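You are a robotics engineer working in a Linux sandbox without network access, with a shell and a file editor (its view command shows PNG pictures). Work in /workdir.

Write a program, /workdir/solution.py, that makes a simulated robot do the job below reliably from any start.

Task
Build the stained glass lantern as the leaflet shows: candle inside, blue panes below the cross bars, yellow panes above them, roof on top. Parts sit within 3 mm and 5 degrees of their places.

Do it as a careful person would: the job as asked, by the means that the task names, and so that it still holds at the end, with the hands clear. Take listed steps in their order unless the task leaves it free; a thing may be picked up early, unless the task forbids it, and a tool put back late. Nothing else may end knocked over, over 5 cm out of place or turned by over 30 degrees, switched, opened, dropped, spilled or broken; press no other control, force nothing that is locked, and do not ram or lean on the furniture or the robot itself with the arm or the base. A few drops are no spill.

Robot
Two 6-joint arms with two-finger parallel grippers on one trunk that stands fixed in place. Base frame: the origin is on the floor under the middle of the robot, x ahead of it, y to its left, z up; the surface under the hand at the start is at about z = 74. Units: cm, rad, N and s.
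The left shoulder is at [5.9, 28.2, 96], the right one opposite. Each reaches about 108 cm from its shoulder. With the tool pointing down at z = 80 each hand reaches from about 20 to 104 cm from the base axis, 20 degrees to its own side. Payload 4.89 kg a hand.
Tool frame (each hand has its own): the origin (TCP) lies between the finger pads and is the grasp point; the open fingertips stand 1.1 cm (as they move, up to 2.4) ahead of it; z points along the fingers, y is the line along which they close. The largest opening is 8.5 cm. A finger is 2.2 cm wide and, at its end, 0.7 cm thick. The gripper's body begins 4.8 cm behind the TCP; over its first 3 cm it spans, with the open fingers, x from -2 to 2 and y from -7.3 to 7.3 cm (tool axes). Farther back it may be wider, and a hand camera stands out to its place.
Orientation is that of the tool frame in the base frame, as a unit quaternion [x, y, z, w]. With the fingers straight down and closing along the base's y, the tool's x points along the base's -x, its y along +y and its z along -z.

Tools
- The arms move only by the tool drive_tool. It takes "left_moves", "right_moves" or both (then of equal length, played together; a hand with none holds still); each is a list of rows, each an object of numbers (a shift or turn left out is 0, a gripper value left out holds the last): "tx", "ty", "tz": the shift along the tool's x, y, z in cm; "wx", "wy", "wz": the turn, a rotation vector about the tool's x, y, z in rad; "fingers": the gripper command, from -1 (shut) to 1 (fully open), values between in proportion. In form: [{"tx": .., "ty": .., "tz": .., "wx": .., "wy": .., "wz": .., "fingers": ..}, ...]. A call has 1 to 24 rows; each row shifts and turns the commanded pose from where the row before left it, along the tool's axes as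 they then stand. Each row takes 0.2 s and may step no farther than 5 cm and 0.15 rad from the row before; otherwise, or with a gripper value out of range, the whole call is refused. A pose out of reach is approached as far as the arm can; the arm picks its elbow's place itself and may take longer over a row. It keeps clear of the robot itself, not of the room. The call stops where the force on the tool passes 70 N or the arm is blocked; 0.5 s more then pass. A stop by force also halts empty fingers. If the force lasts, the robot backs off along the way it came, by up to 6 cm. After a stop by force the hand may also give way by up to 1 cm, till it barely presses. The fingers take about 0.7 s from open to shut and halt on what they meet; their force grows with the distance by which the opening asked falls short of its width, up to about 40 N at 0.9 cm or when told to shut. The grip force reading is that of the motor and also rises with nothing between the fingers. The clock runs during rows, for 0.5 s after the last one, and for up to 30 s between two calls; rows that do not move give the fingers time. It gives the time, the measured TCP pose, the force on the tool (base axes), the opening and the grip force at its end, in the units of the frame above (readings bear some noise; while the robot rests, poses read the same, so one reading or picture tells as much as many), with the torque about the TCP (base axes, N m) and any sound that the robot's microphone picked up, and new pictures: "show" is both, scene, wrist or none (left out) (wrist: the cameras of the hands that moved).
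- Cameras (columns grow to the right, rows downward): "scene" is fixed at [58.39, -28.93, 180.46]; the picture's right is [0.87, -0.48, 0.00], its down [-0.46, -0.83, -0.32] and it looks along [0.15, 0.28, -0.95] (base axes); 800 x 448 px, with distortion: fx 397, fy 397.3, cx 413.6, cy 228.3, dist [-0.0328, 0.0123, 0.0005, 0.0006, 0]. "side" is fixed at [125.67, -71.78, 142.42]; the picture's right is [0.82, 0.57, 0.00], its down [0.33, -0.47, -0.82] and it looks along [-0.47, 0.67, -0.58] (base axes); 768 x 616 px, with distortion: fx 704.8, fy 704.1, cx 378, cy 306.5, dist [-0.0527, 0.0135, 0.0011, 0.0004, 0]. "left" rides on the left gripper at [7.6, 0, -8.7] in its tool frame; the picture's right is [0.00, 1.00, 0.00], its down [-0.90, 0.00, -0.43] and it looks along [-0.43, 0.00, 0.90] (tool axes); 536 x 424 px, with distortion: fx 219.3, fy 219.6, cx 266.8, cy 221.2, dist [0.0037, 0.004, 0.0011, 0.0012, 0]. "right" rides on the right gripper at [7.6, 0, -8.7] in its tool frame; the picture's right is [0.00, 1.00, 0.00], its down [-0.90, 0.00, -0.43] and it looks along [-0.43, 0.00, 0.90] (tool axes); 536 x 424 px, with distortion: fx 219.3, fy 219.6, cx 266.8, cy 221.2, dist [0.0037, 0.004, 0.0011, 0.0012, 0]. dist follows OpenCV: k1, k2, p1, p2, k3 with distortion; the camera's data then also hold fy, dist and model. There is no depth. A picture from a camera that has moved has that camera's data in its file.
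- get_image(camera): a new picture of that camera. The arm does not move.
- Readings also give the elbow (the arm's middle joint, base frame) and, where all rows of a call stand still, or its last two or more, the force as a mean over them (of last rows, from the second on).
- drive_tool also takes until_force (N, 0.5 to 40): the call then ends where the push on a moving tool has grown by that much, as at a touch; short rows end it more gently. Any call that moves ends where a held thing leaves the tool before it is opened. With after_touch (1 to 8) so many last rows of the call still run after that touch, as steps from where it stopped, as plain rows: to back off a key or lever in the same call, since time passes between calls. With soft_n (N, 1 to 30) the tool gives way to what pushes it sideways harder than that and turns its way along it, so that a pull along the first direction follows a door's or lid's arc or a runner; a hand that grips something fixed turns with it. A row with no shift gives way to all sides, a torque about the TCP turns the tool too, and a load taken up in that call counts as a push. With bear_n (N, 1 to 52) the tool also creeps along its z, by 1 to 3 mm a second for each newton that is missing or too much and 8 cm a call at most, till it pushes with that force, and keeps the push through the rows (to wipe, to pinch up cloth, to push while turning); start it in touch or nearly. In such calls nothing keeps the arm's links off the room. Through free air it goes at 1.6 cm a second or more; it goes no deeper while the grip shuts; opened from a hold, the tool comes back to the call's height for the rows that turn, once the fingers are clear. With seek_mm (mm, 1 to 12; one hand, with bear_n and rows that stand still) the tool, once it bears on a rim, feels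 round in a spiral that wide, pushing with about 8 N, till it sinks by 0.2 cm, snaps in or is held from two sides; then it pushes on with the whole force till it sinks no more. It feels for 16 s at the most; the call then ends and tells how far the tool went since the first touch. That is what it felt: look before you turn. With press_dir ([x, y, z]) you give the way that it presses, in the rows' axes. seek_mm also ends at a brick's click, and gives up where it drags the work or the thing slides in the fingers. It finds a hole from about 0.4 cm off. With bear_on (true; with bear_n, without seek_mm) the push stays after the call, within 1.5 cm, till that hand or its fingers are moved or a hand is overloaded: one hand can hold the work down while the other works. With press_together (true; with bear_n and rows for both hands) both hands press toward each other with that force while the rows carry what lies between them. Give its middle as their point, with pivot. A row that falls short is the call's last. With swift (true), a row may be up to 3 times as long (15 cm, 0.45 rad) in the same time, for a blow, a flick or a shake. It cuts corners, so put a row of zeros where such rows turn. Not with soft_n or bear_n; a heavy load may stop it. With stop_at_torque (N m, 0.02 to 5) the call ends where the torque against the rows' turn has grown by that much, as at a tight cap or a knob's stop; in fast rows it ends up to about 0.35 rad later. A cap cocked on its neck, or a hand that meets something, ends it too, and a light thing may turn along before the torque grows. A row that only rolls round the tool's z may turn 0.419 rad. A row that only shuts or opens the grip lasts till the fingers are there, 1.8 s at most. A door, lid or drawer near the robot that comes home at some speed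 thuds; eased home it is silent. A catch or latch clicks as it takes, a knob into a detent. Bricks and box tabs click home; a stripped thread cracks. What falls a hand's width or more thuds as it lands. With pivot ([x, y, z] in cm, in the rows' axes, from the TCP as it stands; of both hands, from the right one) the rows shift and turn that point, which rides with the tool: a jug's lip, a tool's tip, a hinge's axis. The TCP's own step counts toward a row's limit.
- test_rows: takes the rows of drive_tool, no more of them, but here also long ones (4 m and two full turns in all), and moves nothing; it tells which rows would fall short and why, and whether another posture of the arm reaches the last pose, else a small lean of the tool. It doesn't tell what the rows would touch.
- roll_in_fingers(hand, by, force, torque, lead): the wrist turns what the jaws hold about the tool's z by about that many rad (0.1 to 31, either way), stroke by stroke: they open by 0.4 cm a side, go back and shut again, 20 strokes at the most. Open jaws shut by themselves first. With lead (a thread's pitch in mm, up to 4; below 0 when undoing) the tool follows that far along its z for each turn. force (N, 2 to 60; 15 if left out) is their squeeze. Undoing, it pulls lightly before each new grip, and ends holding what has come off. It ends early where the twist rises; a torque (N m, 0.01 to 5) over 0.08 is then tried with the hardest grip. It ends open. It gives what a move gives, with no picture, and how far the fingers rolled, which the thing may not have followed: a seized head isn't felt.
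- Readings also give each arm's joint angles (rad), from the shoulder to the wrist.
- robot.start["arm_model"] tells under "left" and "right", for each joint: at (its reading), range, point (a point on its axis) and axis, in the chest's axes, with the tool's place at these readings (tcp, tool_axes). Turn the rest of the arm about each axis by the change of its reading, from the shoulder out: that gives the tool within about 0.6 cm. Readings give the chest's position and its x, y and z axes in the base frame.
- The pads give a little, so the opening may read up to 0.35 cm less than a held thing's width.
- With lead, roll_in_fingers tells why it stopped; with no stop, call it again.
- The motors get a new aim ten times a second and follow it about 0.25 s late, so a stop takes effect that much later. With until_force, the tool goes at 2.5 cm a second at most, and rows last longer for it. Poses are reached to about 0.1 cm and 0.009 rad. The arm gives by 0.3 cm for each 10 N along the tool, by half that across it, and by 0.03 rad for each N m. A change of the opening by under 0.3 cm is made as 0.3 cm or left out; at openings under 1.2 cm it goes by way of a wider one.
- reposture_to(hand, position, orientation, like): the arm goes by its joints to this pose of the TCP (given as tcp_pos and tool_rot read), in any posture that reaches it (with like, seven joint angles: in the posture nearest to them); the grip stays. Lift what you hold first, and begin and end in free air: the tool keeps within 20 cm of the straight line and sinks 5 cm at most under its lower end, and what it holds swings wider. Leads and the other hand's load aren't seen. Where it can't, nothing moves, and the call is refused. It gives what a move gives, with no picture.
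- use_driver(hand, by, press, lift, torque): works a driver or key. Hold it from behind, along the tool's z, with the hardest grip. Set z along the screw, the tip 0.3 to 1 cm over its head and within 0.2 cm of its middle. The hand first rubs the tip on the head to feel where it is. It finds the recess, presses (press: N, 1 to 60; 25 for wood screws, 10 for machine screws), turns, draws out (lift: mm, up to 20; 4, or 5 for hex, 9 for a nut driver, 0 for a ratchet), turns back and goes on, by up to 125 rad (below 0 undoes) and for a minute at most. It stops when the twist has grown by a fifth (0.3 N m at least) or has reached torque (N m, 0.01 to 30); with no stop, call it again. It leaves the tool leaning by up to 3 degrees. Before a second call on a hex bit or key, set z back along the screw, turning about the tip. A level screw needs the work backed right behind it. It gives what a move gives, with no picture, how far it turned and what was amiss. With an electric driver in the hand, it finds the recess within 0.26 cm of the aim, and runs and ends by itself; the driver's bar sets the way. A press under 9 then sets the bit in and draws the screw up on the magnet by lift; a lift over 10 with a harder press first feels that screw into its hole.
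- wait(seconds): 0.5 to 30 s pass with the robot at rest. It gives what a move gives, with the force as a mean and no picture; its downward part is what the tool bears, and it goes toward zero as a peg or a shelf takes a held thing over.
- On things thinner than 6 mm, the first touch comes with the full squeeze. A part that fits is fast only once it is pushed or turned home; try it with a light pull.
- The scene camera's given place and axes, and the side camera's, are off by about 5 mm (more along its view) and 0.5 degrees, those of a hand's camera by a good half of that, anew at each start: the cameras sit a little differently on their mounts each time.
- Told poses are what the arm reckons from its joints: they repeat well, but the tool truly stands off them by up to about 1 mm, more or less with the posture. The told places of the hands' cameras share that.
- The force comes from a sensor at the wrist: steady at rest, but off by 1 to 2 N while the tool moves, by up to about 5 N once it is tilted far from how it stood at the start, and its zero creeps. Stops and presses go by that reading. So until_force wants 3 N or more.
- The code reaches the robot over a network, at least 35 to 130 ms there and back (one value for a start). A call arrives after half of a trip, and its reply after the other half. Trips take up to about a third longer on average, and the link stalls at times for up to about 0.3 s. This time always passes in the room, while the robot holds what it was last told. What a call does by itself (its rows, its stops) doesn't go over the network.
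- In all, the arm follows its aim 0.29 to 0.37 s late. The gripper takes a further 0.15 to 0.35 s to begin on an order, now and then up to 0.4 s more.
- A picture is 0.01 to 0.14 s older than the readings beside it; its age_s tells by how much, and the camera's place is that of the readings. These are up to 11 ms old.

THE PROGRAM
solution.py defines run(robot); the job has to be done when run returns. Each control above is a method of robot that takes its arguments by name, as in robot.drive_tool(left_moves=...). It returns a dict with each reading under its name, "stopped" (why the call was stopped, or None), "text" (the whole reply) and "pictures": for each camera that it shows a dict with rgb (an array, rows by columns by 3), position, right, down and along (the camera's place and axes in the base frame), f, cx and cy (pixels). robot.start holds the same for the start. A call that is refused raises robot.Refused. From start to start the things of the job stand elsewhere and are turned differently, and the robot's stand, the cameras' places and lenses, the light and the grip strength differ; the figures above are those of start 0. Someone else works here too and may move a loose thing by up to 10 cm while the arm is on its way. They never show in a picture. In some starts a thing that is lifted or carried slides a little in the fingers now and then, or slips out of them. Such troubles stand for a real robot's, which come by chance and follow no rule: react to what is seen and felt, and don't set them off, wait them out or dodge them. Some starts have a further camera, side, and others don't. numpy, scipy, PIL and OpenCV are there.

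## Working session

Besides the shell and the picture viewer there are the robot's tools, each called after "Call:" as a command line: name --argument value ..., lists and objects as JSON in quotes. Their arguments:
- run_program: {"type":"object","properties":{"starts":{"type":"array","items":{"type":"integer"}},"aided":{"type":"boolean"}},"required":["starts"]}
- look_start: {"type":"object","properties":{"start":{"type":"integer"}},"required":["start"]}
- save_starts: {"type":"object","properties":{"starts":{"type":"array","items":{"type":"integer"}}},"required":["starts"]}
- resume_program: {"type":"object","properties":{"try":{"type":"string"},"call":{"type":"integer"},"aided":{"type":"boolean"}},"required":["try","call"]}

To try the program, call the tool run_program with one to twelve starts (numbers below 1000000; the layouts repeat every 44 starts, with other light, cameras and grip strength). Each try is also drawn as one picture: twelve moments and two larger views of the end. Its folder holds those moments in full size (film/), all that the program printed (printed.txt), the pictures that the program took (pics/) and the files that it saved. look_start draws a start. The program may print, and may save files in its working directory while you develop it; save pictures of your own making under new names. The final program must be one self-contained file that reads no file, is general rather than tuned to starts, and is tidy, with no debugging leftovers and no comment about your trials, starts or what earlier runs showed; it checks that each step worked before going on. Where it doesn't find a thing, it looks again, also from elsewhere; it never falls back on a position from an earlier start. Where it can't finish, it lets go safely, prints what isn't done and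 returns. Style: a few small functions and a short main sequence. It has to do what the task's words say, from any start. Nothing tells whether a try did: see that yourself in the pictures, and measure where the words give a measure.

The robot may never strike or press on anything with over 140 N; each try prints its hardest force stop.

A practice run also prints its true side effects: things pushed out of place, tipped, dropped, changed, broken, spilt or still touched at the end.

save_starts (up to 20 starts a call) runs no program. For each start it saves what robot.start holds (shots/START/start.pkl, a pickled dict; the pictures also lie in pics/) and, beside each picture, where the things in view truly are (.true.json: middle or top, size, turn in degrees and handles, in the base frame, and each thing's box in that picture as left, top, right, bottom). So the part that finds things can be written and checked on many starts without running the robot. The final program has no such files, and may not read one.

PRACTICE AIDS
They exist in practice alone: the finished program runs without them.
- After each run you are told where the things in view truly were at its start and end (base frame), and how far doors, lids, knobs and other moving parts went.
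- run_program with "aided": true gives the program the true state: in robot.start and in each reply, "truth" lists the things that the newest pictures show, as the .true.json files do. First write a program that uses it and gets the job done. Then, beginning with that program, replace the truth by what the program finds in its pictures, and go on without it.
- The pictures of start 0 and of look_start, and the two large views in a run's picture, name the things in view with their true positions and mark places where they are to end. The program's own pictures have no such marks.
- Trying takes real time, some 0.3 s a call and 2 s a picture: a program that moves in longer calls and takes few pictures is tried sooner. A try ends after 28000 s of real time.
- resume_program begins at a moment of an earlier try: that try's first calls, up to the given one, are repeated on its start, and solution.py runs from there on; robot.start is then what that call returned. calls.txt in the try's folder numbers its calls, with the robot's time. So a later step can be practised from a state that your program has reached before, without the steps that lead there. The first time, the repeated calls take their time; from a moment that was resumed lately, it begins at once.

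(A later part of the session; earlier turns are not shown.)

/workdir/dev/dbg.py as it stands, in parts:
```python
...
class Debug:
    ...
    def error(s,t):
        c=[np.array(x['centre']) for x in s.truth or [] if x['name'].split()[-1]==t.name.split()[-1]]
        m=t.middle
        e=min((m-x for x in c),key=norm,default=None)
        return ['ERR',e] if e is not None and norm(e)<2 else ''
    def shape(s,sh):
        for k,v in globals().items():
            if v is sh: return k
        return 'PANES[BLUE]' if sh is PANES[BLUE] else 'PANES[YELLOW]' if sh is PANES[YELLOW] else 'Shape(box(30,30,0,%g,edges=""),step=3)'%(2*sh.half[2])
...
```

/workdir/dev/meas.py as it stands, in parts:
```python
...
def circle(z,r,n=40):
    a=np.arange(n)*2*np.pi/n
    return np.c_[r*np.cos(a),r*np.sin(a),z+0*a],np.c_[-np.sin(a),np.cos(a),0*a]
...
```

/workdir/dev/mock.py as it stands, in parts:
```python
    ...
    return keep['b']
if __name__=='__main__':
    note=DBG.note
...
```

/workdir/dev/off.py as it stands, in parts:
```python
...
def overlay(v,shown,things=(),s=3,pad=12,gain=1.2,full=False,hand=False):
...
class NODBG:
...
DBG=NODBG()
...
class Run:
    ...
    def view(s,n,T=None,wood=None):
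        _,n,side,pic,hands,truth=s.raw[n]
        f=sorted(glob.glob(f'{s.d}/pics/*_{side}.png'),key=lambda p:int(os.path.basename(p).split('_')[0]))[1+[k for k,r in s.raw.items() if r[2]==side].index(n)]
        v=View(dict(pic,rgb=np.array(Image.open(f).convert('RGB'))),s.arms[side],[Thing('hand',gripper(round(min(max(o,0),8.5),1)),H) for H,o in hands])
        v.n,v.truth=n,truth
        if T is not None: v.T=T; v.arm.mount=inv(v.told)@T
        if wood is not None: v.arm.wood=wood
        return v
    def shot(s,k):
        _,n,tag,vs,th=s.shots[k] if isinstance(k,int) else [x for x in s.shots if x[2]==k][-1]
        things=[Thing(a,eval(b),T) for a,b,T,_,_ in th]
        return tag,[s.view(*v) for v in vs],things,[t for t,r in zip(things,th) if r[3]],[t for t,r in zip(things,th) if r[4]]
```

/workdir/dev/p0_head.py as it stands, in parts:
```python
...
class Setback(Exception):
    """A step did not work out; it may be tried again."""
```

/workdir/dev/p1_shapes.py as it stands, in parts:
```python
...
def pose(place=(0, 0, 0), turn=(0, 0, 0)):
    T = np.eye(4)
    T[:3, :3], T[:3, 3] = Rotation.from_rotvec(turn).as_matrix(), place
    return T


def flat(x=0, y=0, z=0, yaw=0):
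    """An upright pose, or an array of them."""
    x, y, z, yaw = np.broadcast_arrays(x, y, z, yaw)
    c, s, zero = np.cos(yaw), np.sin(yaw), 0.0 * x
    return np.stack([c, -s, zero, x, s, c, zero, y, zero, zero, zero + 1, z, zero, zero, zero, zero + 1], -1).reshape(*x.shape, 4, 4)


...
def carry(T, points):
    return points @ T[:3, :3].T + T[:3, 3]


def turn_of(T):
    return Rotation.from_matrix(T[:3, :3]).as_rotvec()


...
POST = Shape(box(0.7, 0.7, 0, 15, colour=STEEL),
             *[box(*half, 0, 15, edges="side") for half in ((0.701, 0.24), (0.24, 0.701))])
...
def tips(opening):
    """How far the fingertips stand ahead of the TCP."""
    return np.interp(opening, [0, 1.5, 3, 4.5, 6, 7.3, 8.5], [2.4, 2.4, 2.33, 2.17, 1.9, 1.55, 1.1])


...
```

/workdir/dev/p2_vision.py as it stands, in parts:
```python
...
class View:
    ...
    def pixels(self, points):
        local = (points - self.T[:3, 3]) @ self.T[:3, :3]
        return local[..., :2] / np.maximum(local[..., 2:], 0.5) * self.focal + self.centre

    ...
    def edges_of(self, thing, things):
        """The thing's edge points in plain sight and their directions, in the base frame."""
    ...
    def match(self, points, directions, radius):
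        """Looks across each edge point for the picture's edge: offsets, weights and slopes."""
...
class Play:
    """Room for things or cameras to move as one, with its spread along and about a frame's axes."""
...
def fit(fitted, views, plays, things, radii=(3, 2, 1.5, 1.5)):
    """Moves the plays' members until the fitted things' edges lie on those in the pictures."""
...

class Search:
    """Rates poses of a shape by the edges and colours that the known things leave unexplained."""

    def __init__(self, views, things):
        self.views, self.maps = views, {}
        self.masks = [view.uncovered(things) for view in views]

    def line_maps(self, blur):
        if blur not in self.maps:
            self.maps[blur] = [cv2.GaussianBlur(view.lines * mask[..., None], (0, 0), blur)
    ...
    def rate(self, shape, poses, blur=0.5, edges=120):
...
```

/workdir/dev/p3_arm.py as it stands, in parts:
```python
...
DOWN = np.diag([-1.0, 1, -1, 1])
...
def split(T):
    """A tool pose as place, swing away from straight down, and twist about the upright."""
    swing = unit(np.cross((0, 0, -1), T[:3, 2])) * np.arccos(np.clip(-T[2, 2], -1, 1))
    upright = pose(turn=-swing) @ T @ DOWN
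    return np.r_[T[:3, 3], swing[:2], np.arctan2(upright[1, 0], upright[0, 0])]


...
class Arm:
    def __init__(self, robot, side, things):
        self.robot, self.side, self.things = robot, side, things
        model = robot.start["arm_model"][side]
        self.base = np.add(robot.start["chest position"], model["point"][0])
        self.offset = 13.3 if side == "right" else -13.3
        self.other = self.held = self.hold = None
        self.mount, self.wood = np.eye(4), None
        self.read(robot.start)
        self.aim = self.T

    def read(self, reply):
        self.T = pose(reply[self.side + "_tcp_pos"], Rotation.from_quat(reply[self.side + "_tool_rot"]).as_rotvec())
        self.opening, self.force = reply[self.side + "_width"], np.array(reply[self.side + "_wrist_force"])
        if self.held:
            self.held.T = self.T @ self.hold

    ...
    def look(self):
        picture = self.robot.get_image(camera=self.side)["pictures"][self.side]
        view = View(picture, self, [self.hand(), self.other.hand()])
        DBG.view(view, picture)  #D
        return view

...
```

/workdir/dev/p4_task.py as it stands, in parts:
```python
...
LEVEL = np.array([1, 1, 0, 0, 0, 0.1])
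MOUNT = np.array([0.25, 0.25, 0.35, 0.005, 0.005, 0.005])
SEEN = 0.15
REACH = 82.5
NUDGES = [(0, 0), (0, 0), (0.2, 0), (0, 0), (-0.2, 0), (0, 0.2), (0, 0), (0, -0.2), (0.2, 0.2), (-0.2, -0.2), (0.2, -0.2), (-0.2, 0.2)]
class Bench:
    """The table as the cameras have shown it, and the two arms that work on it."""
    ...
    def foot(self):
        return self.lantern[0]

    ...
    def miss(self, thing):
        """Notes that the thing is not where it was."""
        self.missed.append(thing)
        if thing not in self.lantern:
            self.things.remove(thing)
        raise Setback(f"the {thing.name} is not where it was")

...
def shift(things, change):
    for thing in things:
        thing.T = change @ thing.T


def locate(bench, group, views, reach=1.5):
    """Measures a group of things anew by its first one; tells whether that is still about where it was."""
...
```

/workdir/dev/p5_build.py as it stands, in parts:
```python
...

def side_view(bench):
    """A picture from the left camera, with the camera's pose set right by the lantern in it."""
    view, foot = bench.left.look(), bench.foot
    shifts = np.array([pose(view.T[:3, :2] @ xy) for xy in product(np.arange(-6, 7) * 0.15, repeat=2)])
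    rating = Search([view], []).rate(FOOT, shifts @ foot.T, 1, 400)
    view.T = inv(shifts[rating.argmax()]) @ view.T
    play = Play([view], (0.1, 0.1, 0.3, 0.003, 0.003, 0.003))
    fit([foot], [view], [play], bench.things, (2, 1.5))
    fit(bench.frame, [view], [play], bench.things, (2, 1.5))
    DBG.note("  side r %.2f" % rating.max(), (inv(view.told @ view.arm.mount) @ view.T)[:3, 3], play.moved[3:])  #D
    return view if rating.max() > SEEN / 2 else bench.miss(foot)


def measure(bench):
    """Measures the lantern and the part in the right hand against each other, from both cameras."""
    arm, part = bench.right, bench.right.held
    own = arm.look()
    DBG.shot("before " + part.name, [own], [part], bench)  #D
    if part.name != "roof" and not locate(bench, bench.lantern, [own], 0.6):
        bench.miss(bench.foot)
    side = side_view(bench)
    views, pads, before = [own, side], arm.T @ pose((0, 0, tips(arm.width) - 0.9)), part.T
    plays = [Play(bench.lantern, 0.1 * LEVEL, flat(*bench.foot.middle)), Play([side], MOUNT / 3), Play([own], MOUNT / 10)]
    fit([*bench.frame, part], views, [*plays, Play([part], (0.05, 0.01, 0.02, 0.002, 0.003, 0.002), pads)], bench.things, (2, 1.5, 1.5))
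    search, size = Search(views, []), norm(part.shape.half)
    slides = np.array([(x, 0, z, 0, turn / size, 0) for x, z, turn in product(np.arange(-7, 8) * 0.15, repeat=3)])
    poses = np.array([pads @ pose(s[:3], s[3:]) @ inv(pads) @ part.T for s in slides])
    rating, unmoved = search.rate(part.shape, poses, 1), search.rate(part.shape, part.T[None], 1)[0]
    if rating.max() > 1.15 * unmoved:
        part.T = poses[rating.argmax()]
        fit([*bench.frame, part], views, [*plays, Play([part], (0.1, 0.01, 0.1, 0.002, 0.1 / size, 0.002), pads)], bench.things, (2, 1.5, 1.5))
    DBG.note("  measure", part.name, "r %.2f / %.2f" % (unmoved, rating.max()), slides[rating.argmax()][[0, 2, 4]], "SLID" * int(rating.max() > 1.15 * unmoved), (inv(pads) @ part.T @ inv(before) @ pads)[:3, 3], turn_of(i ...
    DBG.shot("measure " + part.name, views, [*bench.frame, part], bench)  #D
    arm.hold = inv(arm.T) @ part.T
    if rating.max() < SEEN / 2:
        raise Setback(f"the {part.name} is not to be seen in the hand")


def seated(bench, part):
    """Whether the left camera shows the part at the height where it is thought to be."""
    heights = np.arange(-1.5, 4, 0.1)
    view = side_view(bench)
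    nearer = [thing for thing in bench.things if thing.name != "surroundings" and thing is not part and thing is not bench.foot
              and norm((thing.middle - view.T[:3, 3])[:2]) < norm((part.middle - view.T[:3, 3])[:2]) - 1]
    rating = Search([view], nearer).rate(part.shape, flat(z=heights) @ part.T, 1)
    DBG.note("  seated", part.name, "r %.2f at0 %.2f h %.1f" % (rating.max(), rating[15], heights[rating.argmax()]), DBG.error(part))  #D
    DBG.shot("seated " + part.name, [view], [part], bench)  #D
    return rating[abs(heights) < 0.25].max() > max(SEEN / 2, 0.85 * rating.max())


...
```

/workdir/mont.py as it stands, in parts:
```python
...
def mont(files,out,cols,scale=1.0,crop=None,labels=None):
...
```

View /workdir/start0/pics/000_side.png

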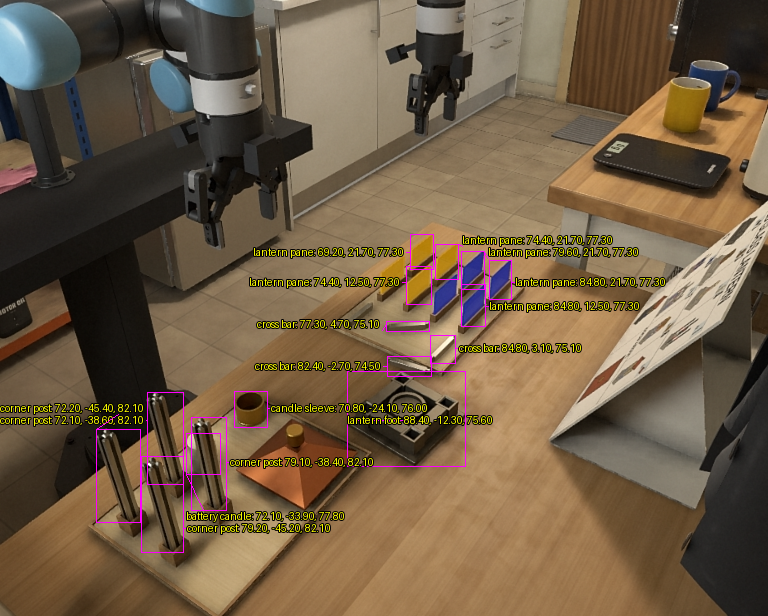

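```bash
cd /workdir/dev; cat > rm.py <<'E'
"""replay measure on recorded views"""
import off; from off import *
class RB:
    start={'arm_model':{s:{'point':[[6,y,0]]} for s,y in(('left',42),('right',-42))},'chest position':[0,0,96],
       **{s+k:v for s in('left','right') for k,v in(('_tcp_pos',[60,0,100]),('_tool_rot',[0,1,0,0]),('_width',8.5),('_wrist_force',[0,0,0]))}}
def err(t):
    c=[np.array(x['centre']) for x in TR or [] if x['name'].split()[-1]==t.name.split()[-1]]
    e=min((t.middle-x for x in c),key=norm,default=None)
    return e if e is not None and norm(e)<2 else ''
NODBG.error=staticmethod(err)
def setup(r,k):
    global TR
    tag,V,things,shown,lan=r.shot(k); b=Bench(RB); b.things+=things; b.lantern=sorted(lan,key=lambda t:t.name!='foot'); TR=V[0].truth
    part=[t for t in shown if t not in lan][-1]
    sv={v[0]:v for v in r.shots[[s[2] for s in r.shots].index('survey')][3]}
    for v in V:
        n=[n for n in sv if r.raw[n][2]==v.arm.side][0]; m=inv(r.view(n).told)@sv[n][1]; v.arm.mount=m; v.T=v.told@m
    b.right.look=lambda:V[0]; b.left.look=lambda:V[1]; b.right.T=V[0].hands[0].T; b.right.width=r.raw[V[0].n][4][0][1]; b.right.held=part
    pre=[s for s in r.shots[:k] if s[2].startswith('before')][-1:]
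    if pre:
        for t,x in zip(things,pre[0][4]): t.T=x[2]
    else:
        prev=[s for s in r.shots[:k] if s[2]=='locate '+part.name][-1]; shift(lan,[x[2] for x in prev[4] if x[0]=='foot'][0]@inv(b.foot.T))
        e=err(part); f=err(b.foot); m=part.middle-(e-f if len(e) and len(f) else 0); part.T=flat(*m,split(part.T@DOWN)[5])@pose(-part.shape.middle)
    return b,V,part
def replay(r,k):
    b,V,part=setup(r,k)
    try: measure(b)
    except Setback as e: print('SETBACK',e)
    return b,V,part
if __name__=='__main__':
    note=DBG.note; DBG.note=lambda *a: note(*a) if not a[0].startswith('  locate') else None
    for run in sys.argv[1:]:
        r=Run(run.replace('_','_start')); print('==',run)
        for k,s in enumerate(r.shots):
            if s[2].startswith('measure'): replay(r,k)
E
python rm.py 009_0 009_3 009_5 009_8 009_12 009_13 2>&1 | cut -c1-220
```

```text
== 009_0
  side r 0.12 [-0.6   0.95 -0.59] [-0.001  0.    -0.001]
  measure sleeve r 0.21 / 0.25 [-0.6   1.05  0.05] SLID [-0.64  0.01  1.08] [0.048] [ 0.51 -0.14 -1.08] [-0.048 -0.118  0.   ]
  side r 0.10 [0.068 0.    0.05 ] [ 0.002  0.002 -0.001]
  measure candle r 0.25 / 0.25 [0. 0. 0.]  [0.011 0.004 0.001] [-0.001] [-0.053 -0.094 -0.004] [-0.057 -0.113  0.   ]
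  side r 0.14 [0.173 0.026 0.083] [ 0.002  0.    -0.001]
  measure post r 0.26 / 0.27 [0.  0.3 0. ]  [ 0.035 -0.002 -0.002] [0.] [-0.087 -0.104  0.002] [-0.111 -0.104 -0.   ]
  side r 0.11 [-0.743  0.911 -0.087] [-0.001  0.001 -0.   ]
  measure post r 0.14 / 0.23 [-0.9   0.9  -0.02] SLID [-0.936  0.018  0.916] [-0.01] [ 0.881 -0.173 -0.911] [-0.067 -0.146 -0.   ]
  side r 0.09 [-0.382  0.897  0.021] [0.001 0.002 0.001]
  measure post r 0.22 / 0.26 [-0.45  0.45  0.  ] SLID [-0.311  0.014  0.433] [0.] [ 0.257 -0.106 -0.433] [-0.146 -0.13  -0.   ]
== 009_3
  side r 0.16 [-0.187  0.353 -0.079] [ 0.002 -0.001 -0.001]
  measure sleeve r 0.33 / 0.34 [ 0.3   -0.15  -0.143]  [-0.012 -0.003 -0.006] [-0.001] [0.057 0.13  0.006] [ 0.053  0.153 -0.   ]
  side r 0.16 [-0.187  0.286 -0.041] [-0.    -0.001 -0.001]
  measure candle r 0.27 / 0.29 [-0.15  0.3   0.  ]  [0.002 0.002 0.01 ] [-0.001] [ 0.054  0.138 -0.01 ] [ 0.056  0.125 -0.   ]
  side r 0.19 [-0.181  0.305 -0.083] [-0.001 -0.    -0.   ]
  measure post r 0.29 / 0.30 [ 0.  -0.3  0. ]  [-0.052  0.003 -0.002] [-0.001] [0.107 0.129 0.003] [ 0.025  0.134 -0.   ]
  side r 0.09 [-0.35   0.87   0.105] [ 0.    -0.001  0.002]
  measure post r 0.21 / 0.23 [-0.15  0.6   0.02]  [-0.031 -0.006  0.001] [-0.002] [ 0.068  0.159 -0.002] [ 0.032  0.196 -0.   ]
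  side r 0.18 [-0.061  0.067  0.041] [ 0.001 -0.    -0.004]
  measure post r 0.30 / 0.30 [0. 0. 0.]  [-0.009 -0.005  0.001] [-0.002] [ 0.061  0.151 -0.001] [ 0.029  0.161 -0.   ]
  side r 0.09 [-0.067  0.075  0.103] [ 0.002 -0.001 -0.003]
  measure post r 0.23 / 0.25 [ 0.9 -0.9  0. ]  [-0.    -0.001 -0.003] [-0.001] [0.041 0.122 0.003] [ 0.062  0.162 -0.   ]
  side r 0.14 [-0.162  0.385 -0.291] [ 0.002  0.001 -0.001]
  measure blue pane r 0.46 / 0.60 [0.   0.15 0.  ] SLID [-0.126  0.01   0.213] [0.004]  [ 0.015  0.114 -0.   ]
== 009_5
  side r 0.13 [-0.074  0.348  0.011] [ 0.002 -0.002 -0.   ]
  measure sleeve r 0.31 / 0.36 [ 0.    -0.15  -0.048] SLID [-0.013 -0.001 -0.161] [-0.073] [ 0.046 -0.063  0.156] [ 0.008 -0.083 -0.   ]
  side r 0.12 [0.154 0.418 0.045] [ 0. -0. -0.]
  measure candle r 0.15 / 0.20 [ 0.3   -0.15  -0.075] SLID [ 0.38  -0.002 -0.141] [-0.073] [-0.313 -0.14   0.143] [-0.005 -0.083 -0.   ]
  side r 0.16 [0.074 0.004 0.108] [ 0.001  0.001 -0.001]
  measure post r 0.28 / 0.31 [0.   0.45 0.  ]  [ 0.072 -0.003 -0.   ] [0.002] [-0.086 -0.097  0.   ] [-0.029 -0.071 -0.   ]
  side r 0.17 [0.079 0.037 0.086] [ 0.002  0.001 -0.002]
  measure post r 0.30 / 0.30 [ 0.   -0.15  0.  ]  [-0.019 -0.004 -0.   ] [-0.001] [-0.022 -0.07   0.   ] [-0.066 -0.076 -0.   ]
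  side r 0.08 [ 0.125  0.439 -0.173] [0.001 0.001 0.002]
  measure post r 0.17 / 0.24 [ 0.3   0.75 -0.02] SLID [0.295 0.002 0.757] [-0.012] [-0.297 -0.101 -0.756] [-0.031 -0.072 -0.   ]
  side r 0.09 [-0.083  0.333 -0.249] [ 0.002  0.    -0.005]
  measure post r 0.24 / 0.25 [ 0.   -0.75  0.  ]  [-0.04  -0.001  0.002] [0.001] [ 0.014 -0.059 -0.002] [-0.031 -0.101 -0.   ]
== 009_8
  side r 0.14 [-0.191  0.241 -0.19 ] [ 0.001  0.    -0.001]
  measure sleeve r 0.30 / 0.34 [-0.15   0.3   -0.095]  [-0.061 -0.007 -0.001] [0.] [0.045 0.073 0.001] [0.011 0.103 0.   ]
  side r 0.14 [-0.216  0.239 -0.21 ] [ 0.001  0.    -0.001]
  measure sleeve r 0.23 / 0.36 [-0.3    0.3   -0.095] SLID [-0.148 -0.005  0.095] [-0.102] [ 0.218  0.078 -0.078] [0.063 0.122 0.   ]
  side r 0.16 [-0.101  0.007  0.056] [0.002 0.002 0.001]
  measure sleeve r 0.29 / 0.35 [ 0.15  -0.3   -0.143] SLID [ 0.129 -0.002 -0.309] [-0.135] [-0.073  0.075  0.305] [0.007 0.08  0.   ]
  side r 0.13 [-0.113  0.     0.061] [0.002 0.001 0.   ]
  measure sleeve r 0.30 / 0.34 [ 0.     0.15  -0.143]  [-0.046 -0.002 -0.009] [-0.001] [0.03  0.078 0.012] [0.02 0.08 0.  ]
== 009_12
== 009_13
  side r 0.12 [-0.928  0.969 -0.374] [-0.002  0.    -0.   ]
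  measure sleeve r 0.21 / 0.21 [-0.15   0.    -0.095]  [-0.003  0.012  0.002] [-0.] [-0.062 -0.123 -0.002] [-0.025 -0.04   0.   ]
  side r 0.12 [-0.897  0.939 -0.227] [-0.001  0.001 -0.   ]
  measure sleeve r 0.20 / 0.21 [ 0.    -0.3   -0.095]  [-0.038  0.008 -0.002] [0.001] [-0.028 -0.127  0.001] [-0.034 -0.013  0.   ]
  side r 0.11 [0.058 0.081 0.062] [ 0.004 -0.002  0.003]
  measure candle r 0.24 / 0.25 [ 0.15  -0.15  -0.038]  [ 0.052 -0.003 -0.003] [0.] [-0.074  0.026  0.003] [-0.035  0.024  0.   ]
  side r 0.12 [-0.057  0.028  0.066] [0.002 0.002 0.005]
  measure post r 0.30 / 0.31 [0.  0.3 0. ]  [ 0.039 -0.005  0.001] [-0.] [-0.093  0.013 -0.001] [0.003 0.043 0.   ]
  side r 0.09 [-0.028  0.06  -0.042] [0.001 0.001 0.004]
  measure post r 0.26 / 0.28 [0.   0.15 0.  ]  [ 0.046 -0.006 -0.001] [0.] [-0.065  0.007  0.001] [-0.046  0.077  0.   ]
```

```bash
cd /workdir/dev; cat > v8.py <<'E'
from rm import *
ims=[];labs=[]
for run,ks in (('009_start0',(0,3)),('009_start3',(0,3,6)),('009_start13',(0,))):
    r=Run(run); M=[k for k,s in enumerate(r.shots) if s[2].startswith('measure')]
    for k in ks:
        b,V,part=setup(r,M[k]); ims.append(overlay(V[1],[*b.frame,part],b.things,s=3.2,pad=25)); labs.append(f'{run} {k}')
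mont(ims,'/tmp/a.png',3,1,labels=labs)
E
python v8.py
```

```text
(no output)
```

View /tmp/a.png

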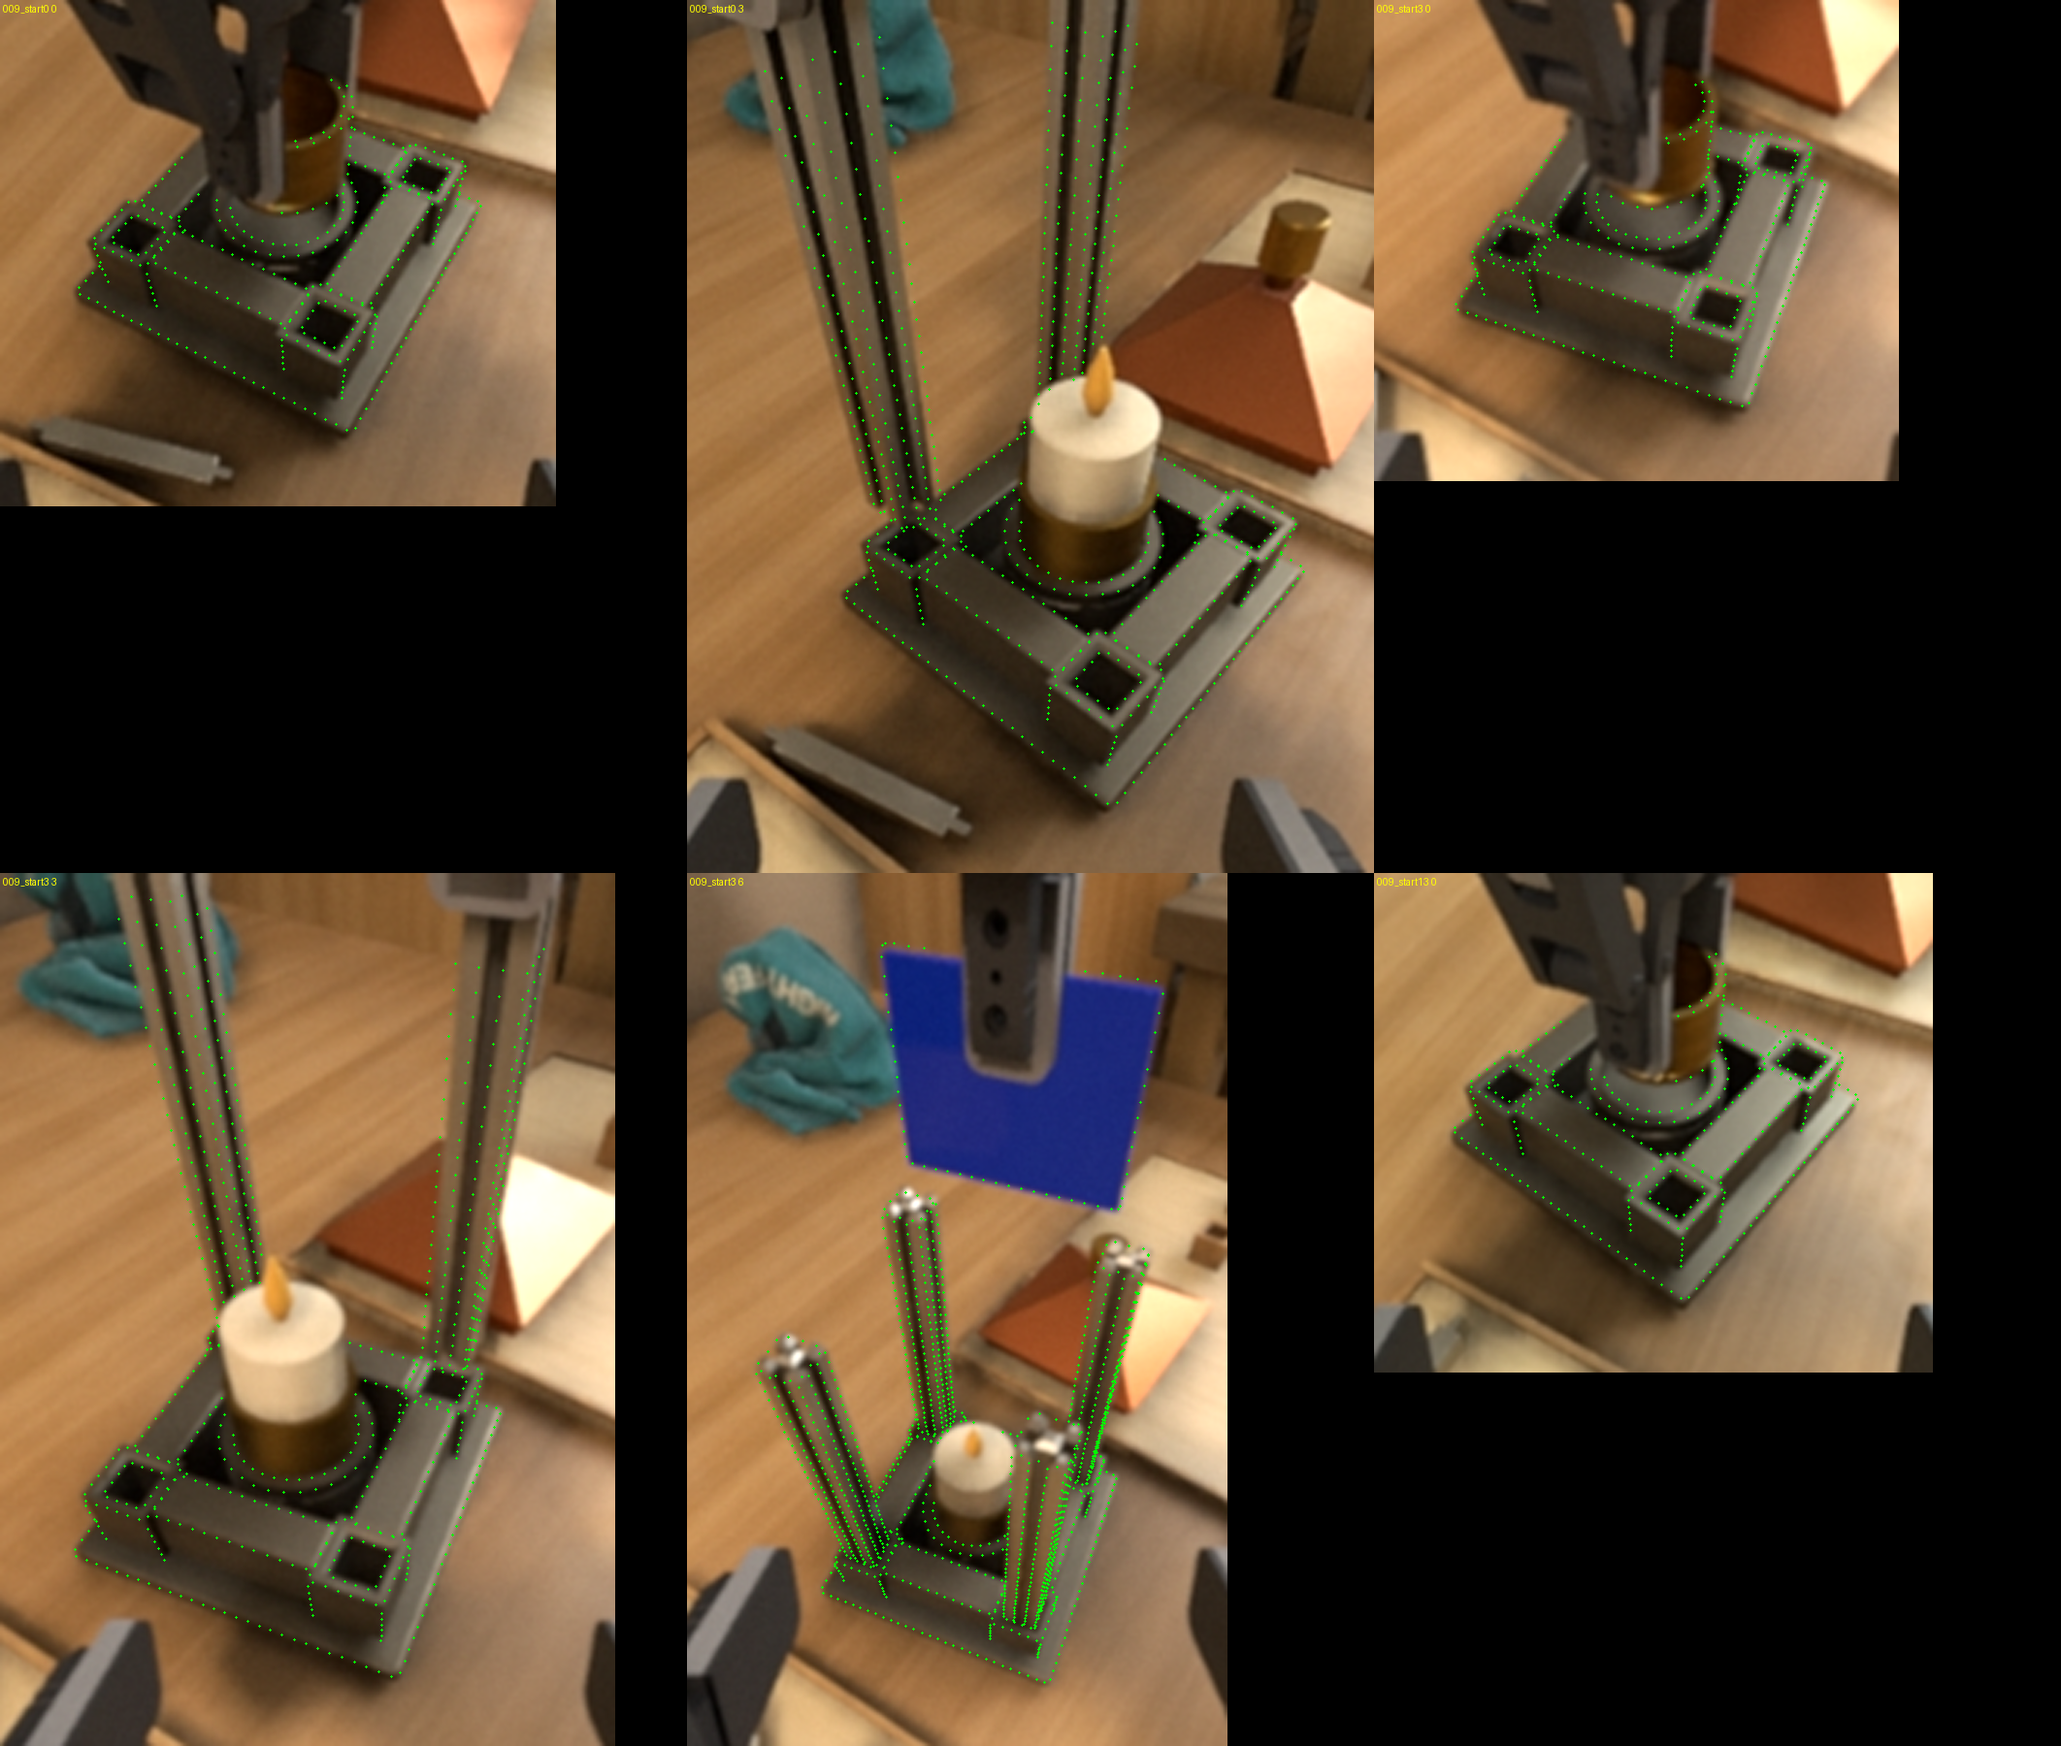

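```bash
cd /workdir/dev; python - <<'E'
import re
s=open('p2_vision.py').read()
s=s.replace('''class Search:
    """Rates''','''def support(shown, views, things):
    """The share of the things' visible edges that the pictures bear out."""
    offsets, weights = np.hstack([view.match(*view.edges_of(thing, things), 1.5)[:2] for view, thing in product(views, shown)])
    return (weights * np.exp(-2 * offsets ** 2)).sum() / (len(weights) + 5)


class Search:
    """Rates''')
open('p2_vision.py','w').write(s)
E
cat > t7.py <<'E'
from rm import *
DBG.verbose=False
for run in '0 3 5 8 13'.split():
    r=Run('009_start'+run)
    for k,s in enumerate(r.shots):
        if s[2].startswith('measure'):
            b,V,part=setup(r,k); locate(b,b.lantern,V[:1],.6); v=V[1]; T0=v.T; out=[]
            for d in (0,0,0),(.2,0,0),(0,.2,0),(0,-.2,0),(1,0,0),(0,1,0),(3,2,0):
                v.T=T0@pose(d)
                fit(b.frame,[v],[Play([v],(.15,.15,.2,.003,.003,.003))],b.things,(3,2,1.5,1.5))
                out.append((support(b.frame,[v],b.things),(inv(T0)@v.T)[:3,3]))
            print(run,part.name,np.array([o[0] for o in out]),*[o[1].round(2) for o in out[:4]])
E
python t7.py
```

```text
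0 sleeve [0.644 0.643 0.641 0.645 0.162 0.222 0.159] [ 0.07 -0.06  0.06] [ 0.1  -0.06  0.05] [ 0.07 -0.02  0.06] [ 0.06 -0.09  0.05]
0 candle [0.648 0.646 0.645 0.649 0.181 0.187 0.146] [ 0.08 -0.06  0.03] [ 0.12 -0.06  0.03] [ 0.08 -0.02  0.04] [ 0.08 -0.09  0.02]
0 post [0.627 0.625 0.625 0.625 0.147 0.194 0.102] [ 0.15 -0.01  0.08] [ 0.18 -0.01  0.07] [0.16 0.01 0.08] [ 0.15 -0.03  0.08]
0 post [0.614 0.615 0.613 0.615 0.189 0.269 0.161] [ 0.08 -0.05  0.07] [ 0.1  -0.05  0.07] [ 0.08 -0.02  0.08] [ 0.08 -0.07  0.07]
0 post [0.614 0.615 0.365 0.615 0.165 0.24  0.174] [ 0.12 -0.01  0.08] [ 0.14 -0.01  0.08] [ 0.05  0.19 -0.18] [ 0.12 -0.03  0.07]
3 sleeve [0.579 0.581 0.578 0.581 0.194 0.246 0.129] [-0.04 -0.03  0.1 ] [-0.   -0.03  0.1 ] [-0.04  0.01  0.1 ] [-0.04 -0.06  0.09]
3 candle [0.567 0.549 0.565 0.569 0.134 0.223 0.111] [-0.06 -0.01  0.09] [0.01 0.   0.06] [-0.06  0.02  0.1 ] [-0.06 -0.04  0.09]
3 post [0.568 0.568 0.566 0.569 0.146 0.216 0.088] [-0.04  0.01  0.05] [-0.01  0.01  0.04] [-0.04  0.04  0.05] [-0.04 -0.01  0.04]
3 post [0.6   0.387 0.599 0.603 0.181 0.302 0.096] [-0.07  0.03  0.07] [ 0.21  0.05 -0.33] [-0.07  0.06  0.07] [-0.07  0.    0.06]
3 post [0.558 0.391 0.553 0.557 0.385 0.204 0.141] [-0.02  0.01 -0.  ] [ 0.24  0.13 -0.26] [-0.01  0.05  0.06] [-0.02 -0.03 -0.04]
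3 post [0.508 0.381 0.506 0.506 0.257 0.368 0.118] [-0.02  0.02 -0.  ] [ 0.24  0.09 -0.04] [-0.02  0.08  0.06] [-0.03 -0.02 -0.02]
3 blue pane [0.517 0.518 0.517 0.515 0.24  0.352 0.116] [0.02 0.07 0.02] [0.03 0.07 0.02] [0.02 0.1  0.04] [ 0.02  0.01 -0.03]
5 sleeve [0.577 0.577 0.578 0.581 0.18  0.231 0.122] [ 0.02 -0.03  0.18] [ 0.06 -0.03  0.18] [0.02 0.   0.19] [ 0.02 -0.07  0.17]
5 candle [0.575 0.577 0.573 0.578 0.155 0.242 0.091] [ 0.03 -0.02  0.16] [ 0.06 -0.02  0.16] [0.03 0.01 0.16] [ 0.03 -0.06  0.15]
5 post [0.554 0.555 0.551 0.557 0.097 0.204 0.093] [ 0.08 -0.04  0.1 ] [ 0.11 -0.04  0.1 ] [ 0.08 -0.01  0.1 ] [ 0.08 -0.06  0.1 ]
5 post [0.557 0.556 0.557 0.556 0.23  0.352 0.161] [ 0.09 -0.02  0.07] [ 0.13 -0.02  0.07] [0.09 0.02 0.08] [ 0.09 -0.06  0.07]
5 post [0.584 0.585 0.581 0.585 0.19  0.291 0.122] [ 0.05 -0.03  0.09] [ 0.07 -0.02  0.09] [ 0.06 -0.    0.11] [ 0.05 -0.05  0.09]
5 post [0.524 0.528 0.523 0.525 0.249 0.316 0.136] [ 0.08 -0.02  0.21] [ 0.12 -0.05  0.11] [0.09 0.02 0.22] [ 0.09 -0.09  0.11]
8 sleeve [0.698 0.695 0.697 0.7   0.326 0.25  0.158] [-0.08 -0.06  0.06] [-0.04 -0.06  0.06] [-0.08 -0.02  0.06] [-0.08 -0.09  0.05]
8 sleeve [0.693 0.69  0.691 0.693 0.208 0.23  0.162] [-0.1  -0.06  0.05] [-0.06 -0.06  0.05] [-0.1  -0.03  0.06] [-0.1  -0.1   0.05]
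8 sleeve [0.699 0.695 0.696 0.698 0.32  0.21  0.171] [-0.06 -0.05  0.05] [-0.03 -0.04  0.05] [-0.06 -0.01  0.05] [-0.06 -0.08  0.04]
8 sleeve [0.707 0.704 0.705 0.708 0.217 0.244 0.163] [-0.08 -0.05  0.05] [-0.04 -0.05  0.05] [-0.08 -0.02  0.06] [-0.08 -0.09  0.04]
13 sleeve [0.609 0.609 0.606 0.612 0.19  0.197 0.161] [-0.02 -0.02  0.03] [ 0.02 -0.02  0.03] [-0.02  0.01  0.04] [-0.02 -0.06  0.02]
13 sleeve [0.607 0.606 0.604 0.608 0.187 0.2   0.177] [-0.01 -0.03  0.04] [ 0.02 -0.03  0.04] [-0.01  0.01  0.04] [-0.01 -0.06  0.03]
13 candle [0.609 0.608 0.605 0.61  0.21  0.194 0.116] [-0.   -0.02  0.05] [ 0.04 -0.02  0.05] [0.   0.01 0.06] [-0.   -0.06  0.04]
13 post [0.592 0.592 0.594 0.591 0.159 0.143 0.157] [-0.03 -0.01  0.08] [-0.   -0.01  0.08] [-0.03  0.01  0.09] [-0.03 -0.04  0.08]
13 post [0.575 0.573 0.575 0.574 0.265 0.344 0.189] [ 0.02  0.01 -0.05] [ 0.05  0.01 -0.07] [ 0.02  0.05 -0.02] [ 0.02 -0.02 -0.08]
```

```bash
cd /workdir/dev; python - <<'E'
s=open('p2_vision.py').read()
s=s.replace('''class Search:
    """Rates''','''def best_fit(member, starts, spread, frame, shown, views, things):
    """Fits a thing or a camera from several poses and keeps the best, with a liking for the first; gives its support."""
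    results = []
    for member.T in starts:
        fit(shown, views, [Play([member], spread, frame)], things, (2, 1.5, 1.5))
        results.append((support(shown, views, things) - 0.04 * bool(results), member.T))
    DBG.note("    best_fit", np.array([r[0] for r in results]))  #D
    score, member.T = max(results, key=lambda result: result[0])
    return score


class Search:
    """Rates''')
open('p2_vision.py','w').write(s)
s=open('p5_build.py').read()
a=s.index('def side_view'); b=s.index('def seated')
s=s[:a]+'''def side_view(bench):
    """A picture from the left camera, with the camera's pose set right by the lantern in it."""
    view = bench.left.look()
    starts = [view.T @ pose((x, y, 0)) for x, y in ((0, 0), (0.25, 0), (-0.25, 0), (0, 0.25), (0, -0.25))]
    score = best_fit(view, starts, MOUNT * 0.6, None, bench.frame, [view], bench.things)
    DBG.note("  side s %.2f" % score, (inv(view.told @ view.arm.mount) @ view.T)[:3, 3])  #D
    return view if score > BORNE_OUT else bench.miss(bench.foot)


def measure(bench):
    """Measures the lantern and the part in the right hand against each other, from both cameras."""
    arm, part = bench.right, bench.right.held
    own = arm.look()
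    DBG.shot("before " + part.name, [own], [part], bench)  #D
    if part.name != "roof" and not locate(bench, bench.lantern, [own], 0.6):
        bench.miss(bench.foot)
    views, pads, size = [own, side_view(bench)], arm.T @ pose((0, 0, tips(arm.width) - 0.9)), norm(part.shape.half)
    before = part.T  #D
    slides = np.array(list(product(np.arange(-7, 8) * 0.16, repeat=3)))
    poses = np.array([pads @ pose((x, 0, z), (0, turn / size, 0)) @ inv(pads) @ part.T for x, z, turn in slides])
    rating, starts = Search(views, []).rate(part.shape, poses, 1), [part.T]
    for _ in range(5):
        starts.append(poses[rating.argmax()])
        rating[norm(slides - slides[rating.argmax()], axis=1) < 0.3] = 0
    in_hand = np.array([0.06, 0.01, 0.06, 0.002, 0.04 / size, 0.002])
    score = best_fit(part, starts, in_hand, pads, [part], views, bench.things)
    fit([*bench.frame, part], views, [Play(bench.lantern, 0.1 * LEVEL, flat(*bench.foot.middle)), Play([part], in_hand, pads),
                                      Play(views[:1], MOUNT / 10), Play(views[1:], MOUNT / 3)], bench.things, (1.5, 1.5))
    DBG.note("  measure", part.name, "s %.2f" % score, (inv(pads) @ part.T @ inv(before) @ pads)[:3, 3], turn_of(inv(pads) @ part.T @ inv(before) @ pads)[1:2], DBG.error(part), DBG.error(bench.foot))  #D
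    DBG.shot("measure " + part.name, views, [*bench.frame, part], bench)  #D
    arm.hold = inv(arm.T) @ part.T
    if score < BORNE_OUT / 2:
        raise Setback(f"the {part.name} is not to be seen in the hand")


'''+s[b:]
open('p5_build.py','w').write(s)
s=open('p4_task.py').read()
s=s.replace("SEEN = 0.15\n","SEEN, BORNE_OUT = 0.15, 0.3\n")
open('p4_task.py','w').write(s)
E
cat > t8.py <<'E'
from rm import *
DBG.verbose=False
rng=np.random.default_rng(1)
for run in sys.argv[1:]:
    r=Run(run.replace('_','_start'))
    for k,s in enumerate(r.shots):
        if s[2].startswith('measure'):
            out=[]
            for j in range(4):
                b,V,part=setup(r,k); pads=b.right.T@pose((0,0,tips(b.right.width)-.9)); T0=part.T
                if j==0: ref=T0
                else:
                    d=rng.uniform(-.8,.8,3)*(1,1,1/norm(part.shape.half)); part.T=pads@pose((d[0],0,d[1]),(0,d[2],0))@inv(pads)@part.T
                t0=time.time()
                try: measure(b)
                except Setback as e: print(e)
                e=inv(pads)@part.T@inv(ref)@pads; low=carry(inv(pads),part.T[:3,3])-carry(inv(pads),ref[:3,3])
                out.append('x%5.2f z%5.2f w%6.3f s%.2f|'%(low[0],low[2],turn_of(e)[1],support([part],V,b.things)))
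                if j==0: ref=part.T
            print(run,part.name[:6].ljust(6),*out,'%.1fs'%(time.time()-t0))
E
(python t8.py 009_0 009_3 > /tmp/o1 & python t8.py 009_5 009_8 009_13 > /tmp/o2; wait); cat /tmp/o1 /tmp/o2
```

```text
009_0 sleeve x-0.05 z 0.02 w 0.001 s0.69| x-0.01 z 0.03 w 0.005 s0.65| x-0.00 z 0.01 w 0.002 s0.69| x 0.00 z 0.01 w 0.006 s0.67| 0.5s
009_0 candle x-0.02 z-0.01 w-0.009 s0.53| x-0.04 z-0.05 w-0.015 s0.55| x-0.05 z-0.04 w-0.018 s0.53| x-0.05 z-0.07 w-0.021 s0.55| 0.5s
009_0 post   x 0.05 z-0.03 w-0.001 s0.59| x-0.01 z-0.20 w-0.004 s0.58| x 0.01 z-0.44 w-0.001 s0.58| x 0.01 z-0.35 w 0.001 s0.59| 0.6s
009_0 post   x-0.08 z 0.02 w-0.002 s0.60| x 0.05 z-0.28 w 0.010 s0.60| x 0.03 z-0.28 w 0.006 s0.60| x-0.02 z 0.02 w-0.003 s0.60| 0.7s
009_0 post   x 0.09 z-0.05 w 0.001 s0.66| x 0.01 z 0.23 w 0.002 s0.64| x 0.00 z 0.01 w 0.000 s0.66| x 0.03 z-0.47 w 0.004 s0.67| 0.8s
009_3 sleeve x 0.01 z-0.06 w-0.003 s0.63| x 0.01 z-0.02 w-0.004 s0.64| x 0.03 z-0.04 w 0.001 s0.65| x 0.03 z-0.03 w 0.002 s0.65| 0.5s
009_3 candle x-0.04 z 0.04 w-0.014 s0.66| x 0.00 z-0.06 w-0.008 s0.67| x 0.00 z-0.04 w-0.005 s0.67| x-0.01 z-0.03 w-0.007 s0.68| 0.5s
009_3 post   x 0.04 z-0.04 w 0.000 s0.60| x 0.00 z-0.37 w-0.001 s0.61| x 0.00 z 0.05 w 0.000 s0.60| x 0.00 z-0.79 w-0.002 s0.61| 0.7s
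009_3 post   x 0.04 z-0.00 w 0.004 s0.51| x 0.02 z-0.27 w 0.003 s0.52| x 0.00 z-0.76 w 0.002 s0.50| x 0.00 z-0.32 w 0.000 s0.52| 0.7s
009_3 post   x-0.06 z 0.01 w-0.007 s0.58| x-0.04 z 0.11 w-0.007 s0.58| x 0.00 z-0.67 w-0.002 s0.59| x-0.00 z-0.68 w-0.003 s0.59| 0.9s
009_3 post   x 0.00 z-0.06 w-0.002 s0.59| x-0.04 z-0.45 w-0.019 s0.52| x 0.01 z-0.62 w 0.001 s0.61| x-0.02 z-0.39 w-0.006 s0.58| 1.1s
009_3 blue p x-0.03 z 0.03 w-0.009 s0.61| x-0.03 z-0.00 w-0.010 s0.61| x-0.02 z 0.01 w 0.002 s0.60| x-0.02 z 0.01 w 0.000 s0.61| 1.0s
009_5 sleeve x 0.02 z 0.00 w 0.001 s0.66| x-0.23 z-0.12 w-0.080 s0.48| x-0.23 z-0.13 w-0.083 s0.49| x-0.23 z-0.12 w-0.079 s0.48| 0.5s
009_5 candle x 0.09 z 0.01 w-0.007 s0.60| x-0.02 z-0.00 w-0.015 s0.60| x 0.01 z-0.01 w-0.000 s0.60| x-0.03 z-0.01 w-0.026 s0.59| 0.5s
009_5 post   x 0.15 z-0.72 w 0.001 s0.55| x-0.01 z 0.02 w-0.002 s0.56| x 0.01 z 0.09 w 0.004 s0.57| x 0.01 z 1.61 w 0.002 s0.55| 0.6s
009_5 post   x-0.05 z 0.03 w-0.004 s0.54| x 0.02 z-0.61 w 0.002 s0.55| x 0.02 z-0.37 w 0.004 s0.56| x-0.01 z-0.76 w-0.004 s0.54| 0.8s
009_5 post   x 0.05 z-0.02 w-0.003 s0.53| x 0.02 z-0.12 w 0.002 s0.55| x-0.03 z 0.66 w-0.004 s0.53| x-0.01 z-0.03 w-0.005 s0.54| 0.9s
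009_5 post   x 0.06 z 0.02 w-0.001 s0.56| x 0.01 z-0.18 w-0.000 s0.57| x 0.04 z-0.21 w 0.006 s0.57| x 0.02 z-0.20 w 0.002 s0.57| 1.1s
009_8 sleeve x-0.07 z-0.01 w 0.002 s0.68| x-0.19 z-0.15 w-0.071 s0.46| x-0.24 z 0.11 w-0.110 s0.43| x-0.08 z-0.12 w-0.036 s0.40| 0.5s
009_8 sleeve x-0.31 z 0.03 w-0.097 s0.70| x 0.03 z-0.03 w 0.001 s0.73| x 0.02 z-0.01 w 0.002 s0.72| x-0.01 z 0.01 w-0.002 s0.69| 0.5s
009_8 sleeve x-0.16 z 0.01 w-0.081 s0.71| x-0.03 z-0.01 w-0.013 s0.69| x-0.15 z 0.11 w-0.024 s0.68| x-0.03 z 0.02 w-0.007 s0.72| 0.5s
009_8 sleeve x-0.23 z 0.03 w-0.067 s0.73| x 0.04 z-0.03 w 0.006 s0.73| x 0.03 z-0.02 w 0.005 s0.72| x-0.00 z-0.02 w-0.007 s0.73| 0.5s
009_13 sleeve x-0.22 z 0.16 w-0.042 s0.34| x-0.11 z 0.10 w-0.067 s0.34| x-0.10 z 0.03 w-0.092 s0.35| x-0.08 z 0.05 w-0.071 s0.35| 0.5s
009_13 sleeve x-0.07 z 0.04 w 0.013 s0.61| x 0.07 z 0.00 w 0.027 s0.56| x-0.22 z-0.08 w-0.066 s0.36| x 0.00 z 0.24 w 0.041 s0.32| 0.5s
009_13 candle x 0.08 z-0.13 w-0.010 s0.64| x 0.05 z 0.11 w 0.022 s0.56| x-0.01 z-0.01 w-0.004 s0.65| x-0.01 z 0.00 w-0.002 s0.64| 0.6s
009_13 post   x 0.05 z-0.02 w-0.003 s0.59| x-0.02 z-0.06 w-0.005 s0.60| x 0.01 z 0.22 w 0.002 s0.59| x 0.03 z 0.23 w 0.004 s0.61| 0.6s
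009_13 post   x 0.06 z 0.01 w-0.004 s0.62| x-0.00 z 0.19 w-0.001 s0.63| x-0.01 z 0.00 w-0.003 s0.62| x-0.02 z 0.15 w-0.006 s0.62| 0.7s
```

```bash
cd /workdir/dev; cat > v8.py <<'E'
from rm import *
DBG.verbose=False
ims=[];labs=[]
for run,ks in (('009_start0',(3,)),('009_start3',(3,)),('009_start5',(2,))):
    r=Run(run); M=[k for k,s in enumerate(r.shots) if s[2].startswith('measure')]
    for k in ks:
        b,V,part=setup(r,M[k]); T=part.T; measure(b)
        ims.append(overlay(V[0],[part],b.things,s=3.2,pad=25)); labs.append(f'{run} {k}')
        for z in (0,):
            v=V[1]; c=v.pixels(carry(T,np.array([0,0,z+.3]))); lo=(c-25).astype(int); s=12
            im=np.ascontiguousarray(np.clip(cv2.resize(v.rgb[lo[1]:lo[1]+50,lo[0]:lo[0]+50],None,fx=s,fy=s,interpolation=cv2.INTER_CUBIC)*1.5,0,255).astype(np.uint8))
            for p in (v.pixels(carry(T,POST.corners[0]))-lo+.5)*s-.5: cv2.circle(im,(int(p[0]),int(p[1])),3,(0,255,0),-1)
            ims.append(im); labs.append('')
mont(ims,'/tmp/a.png',4,1,labels=labs)
E
python v8.py
```

```text
(no output)
```

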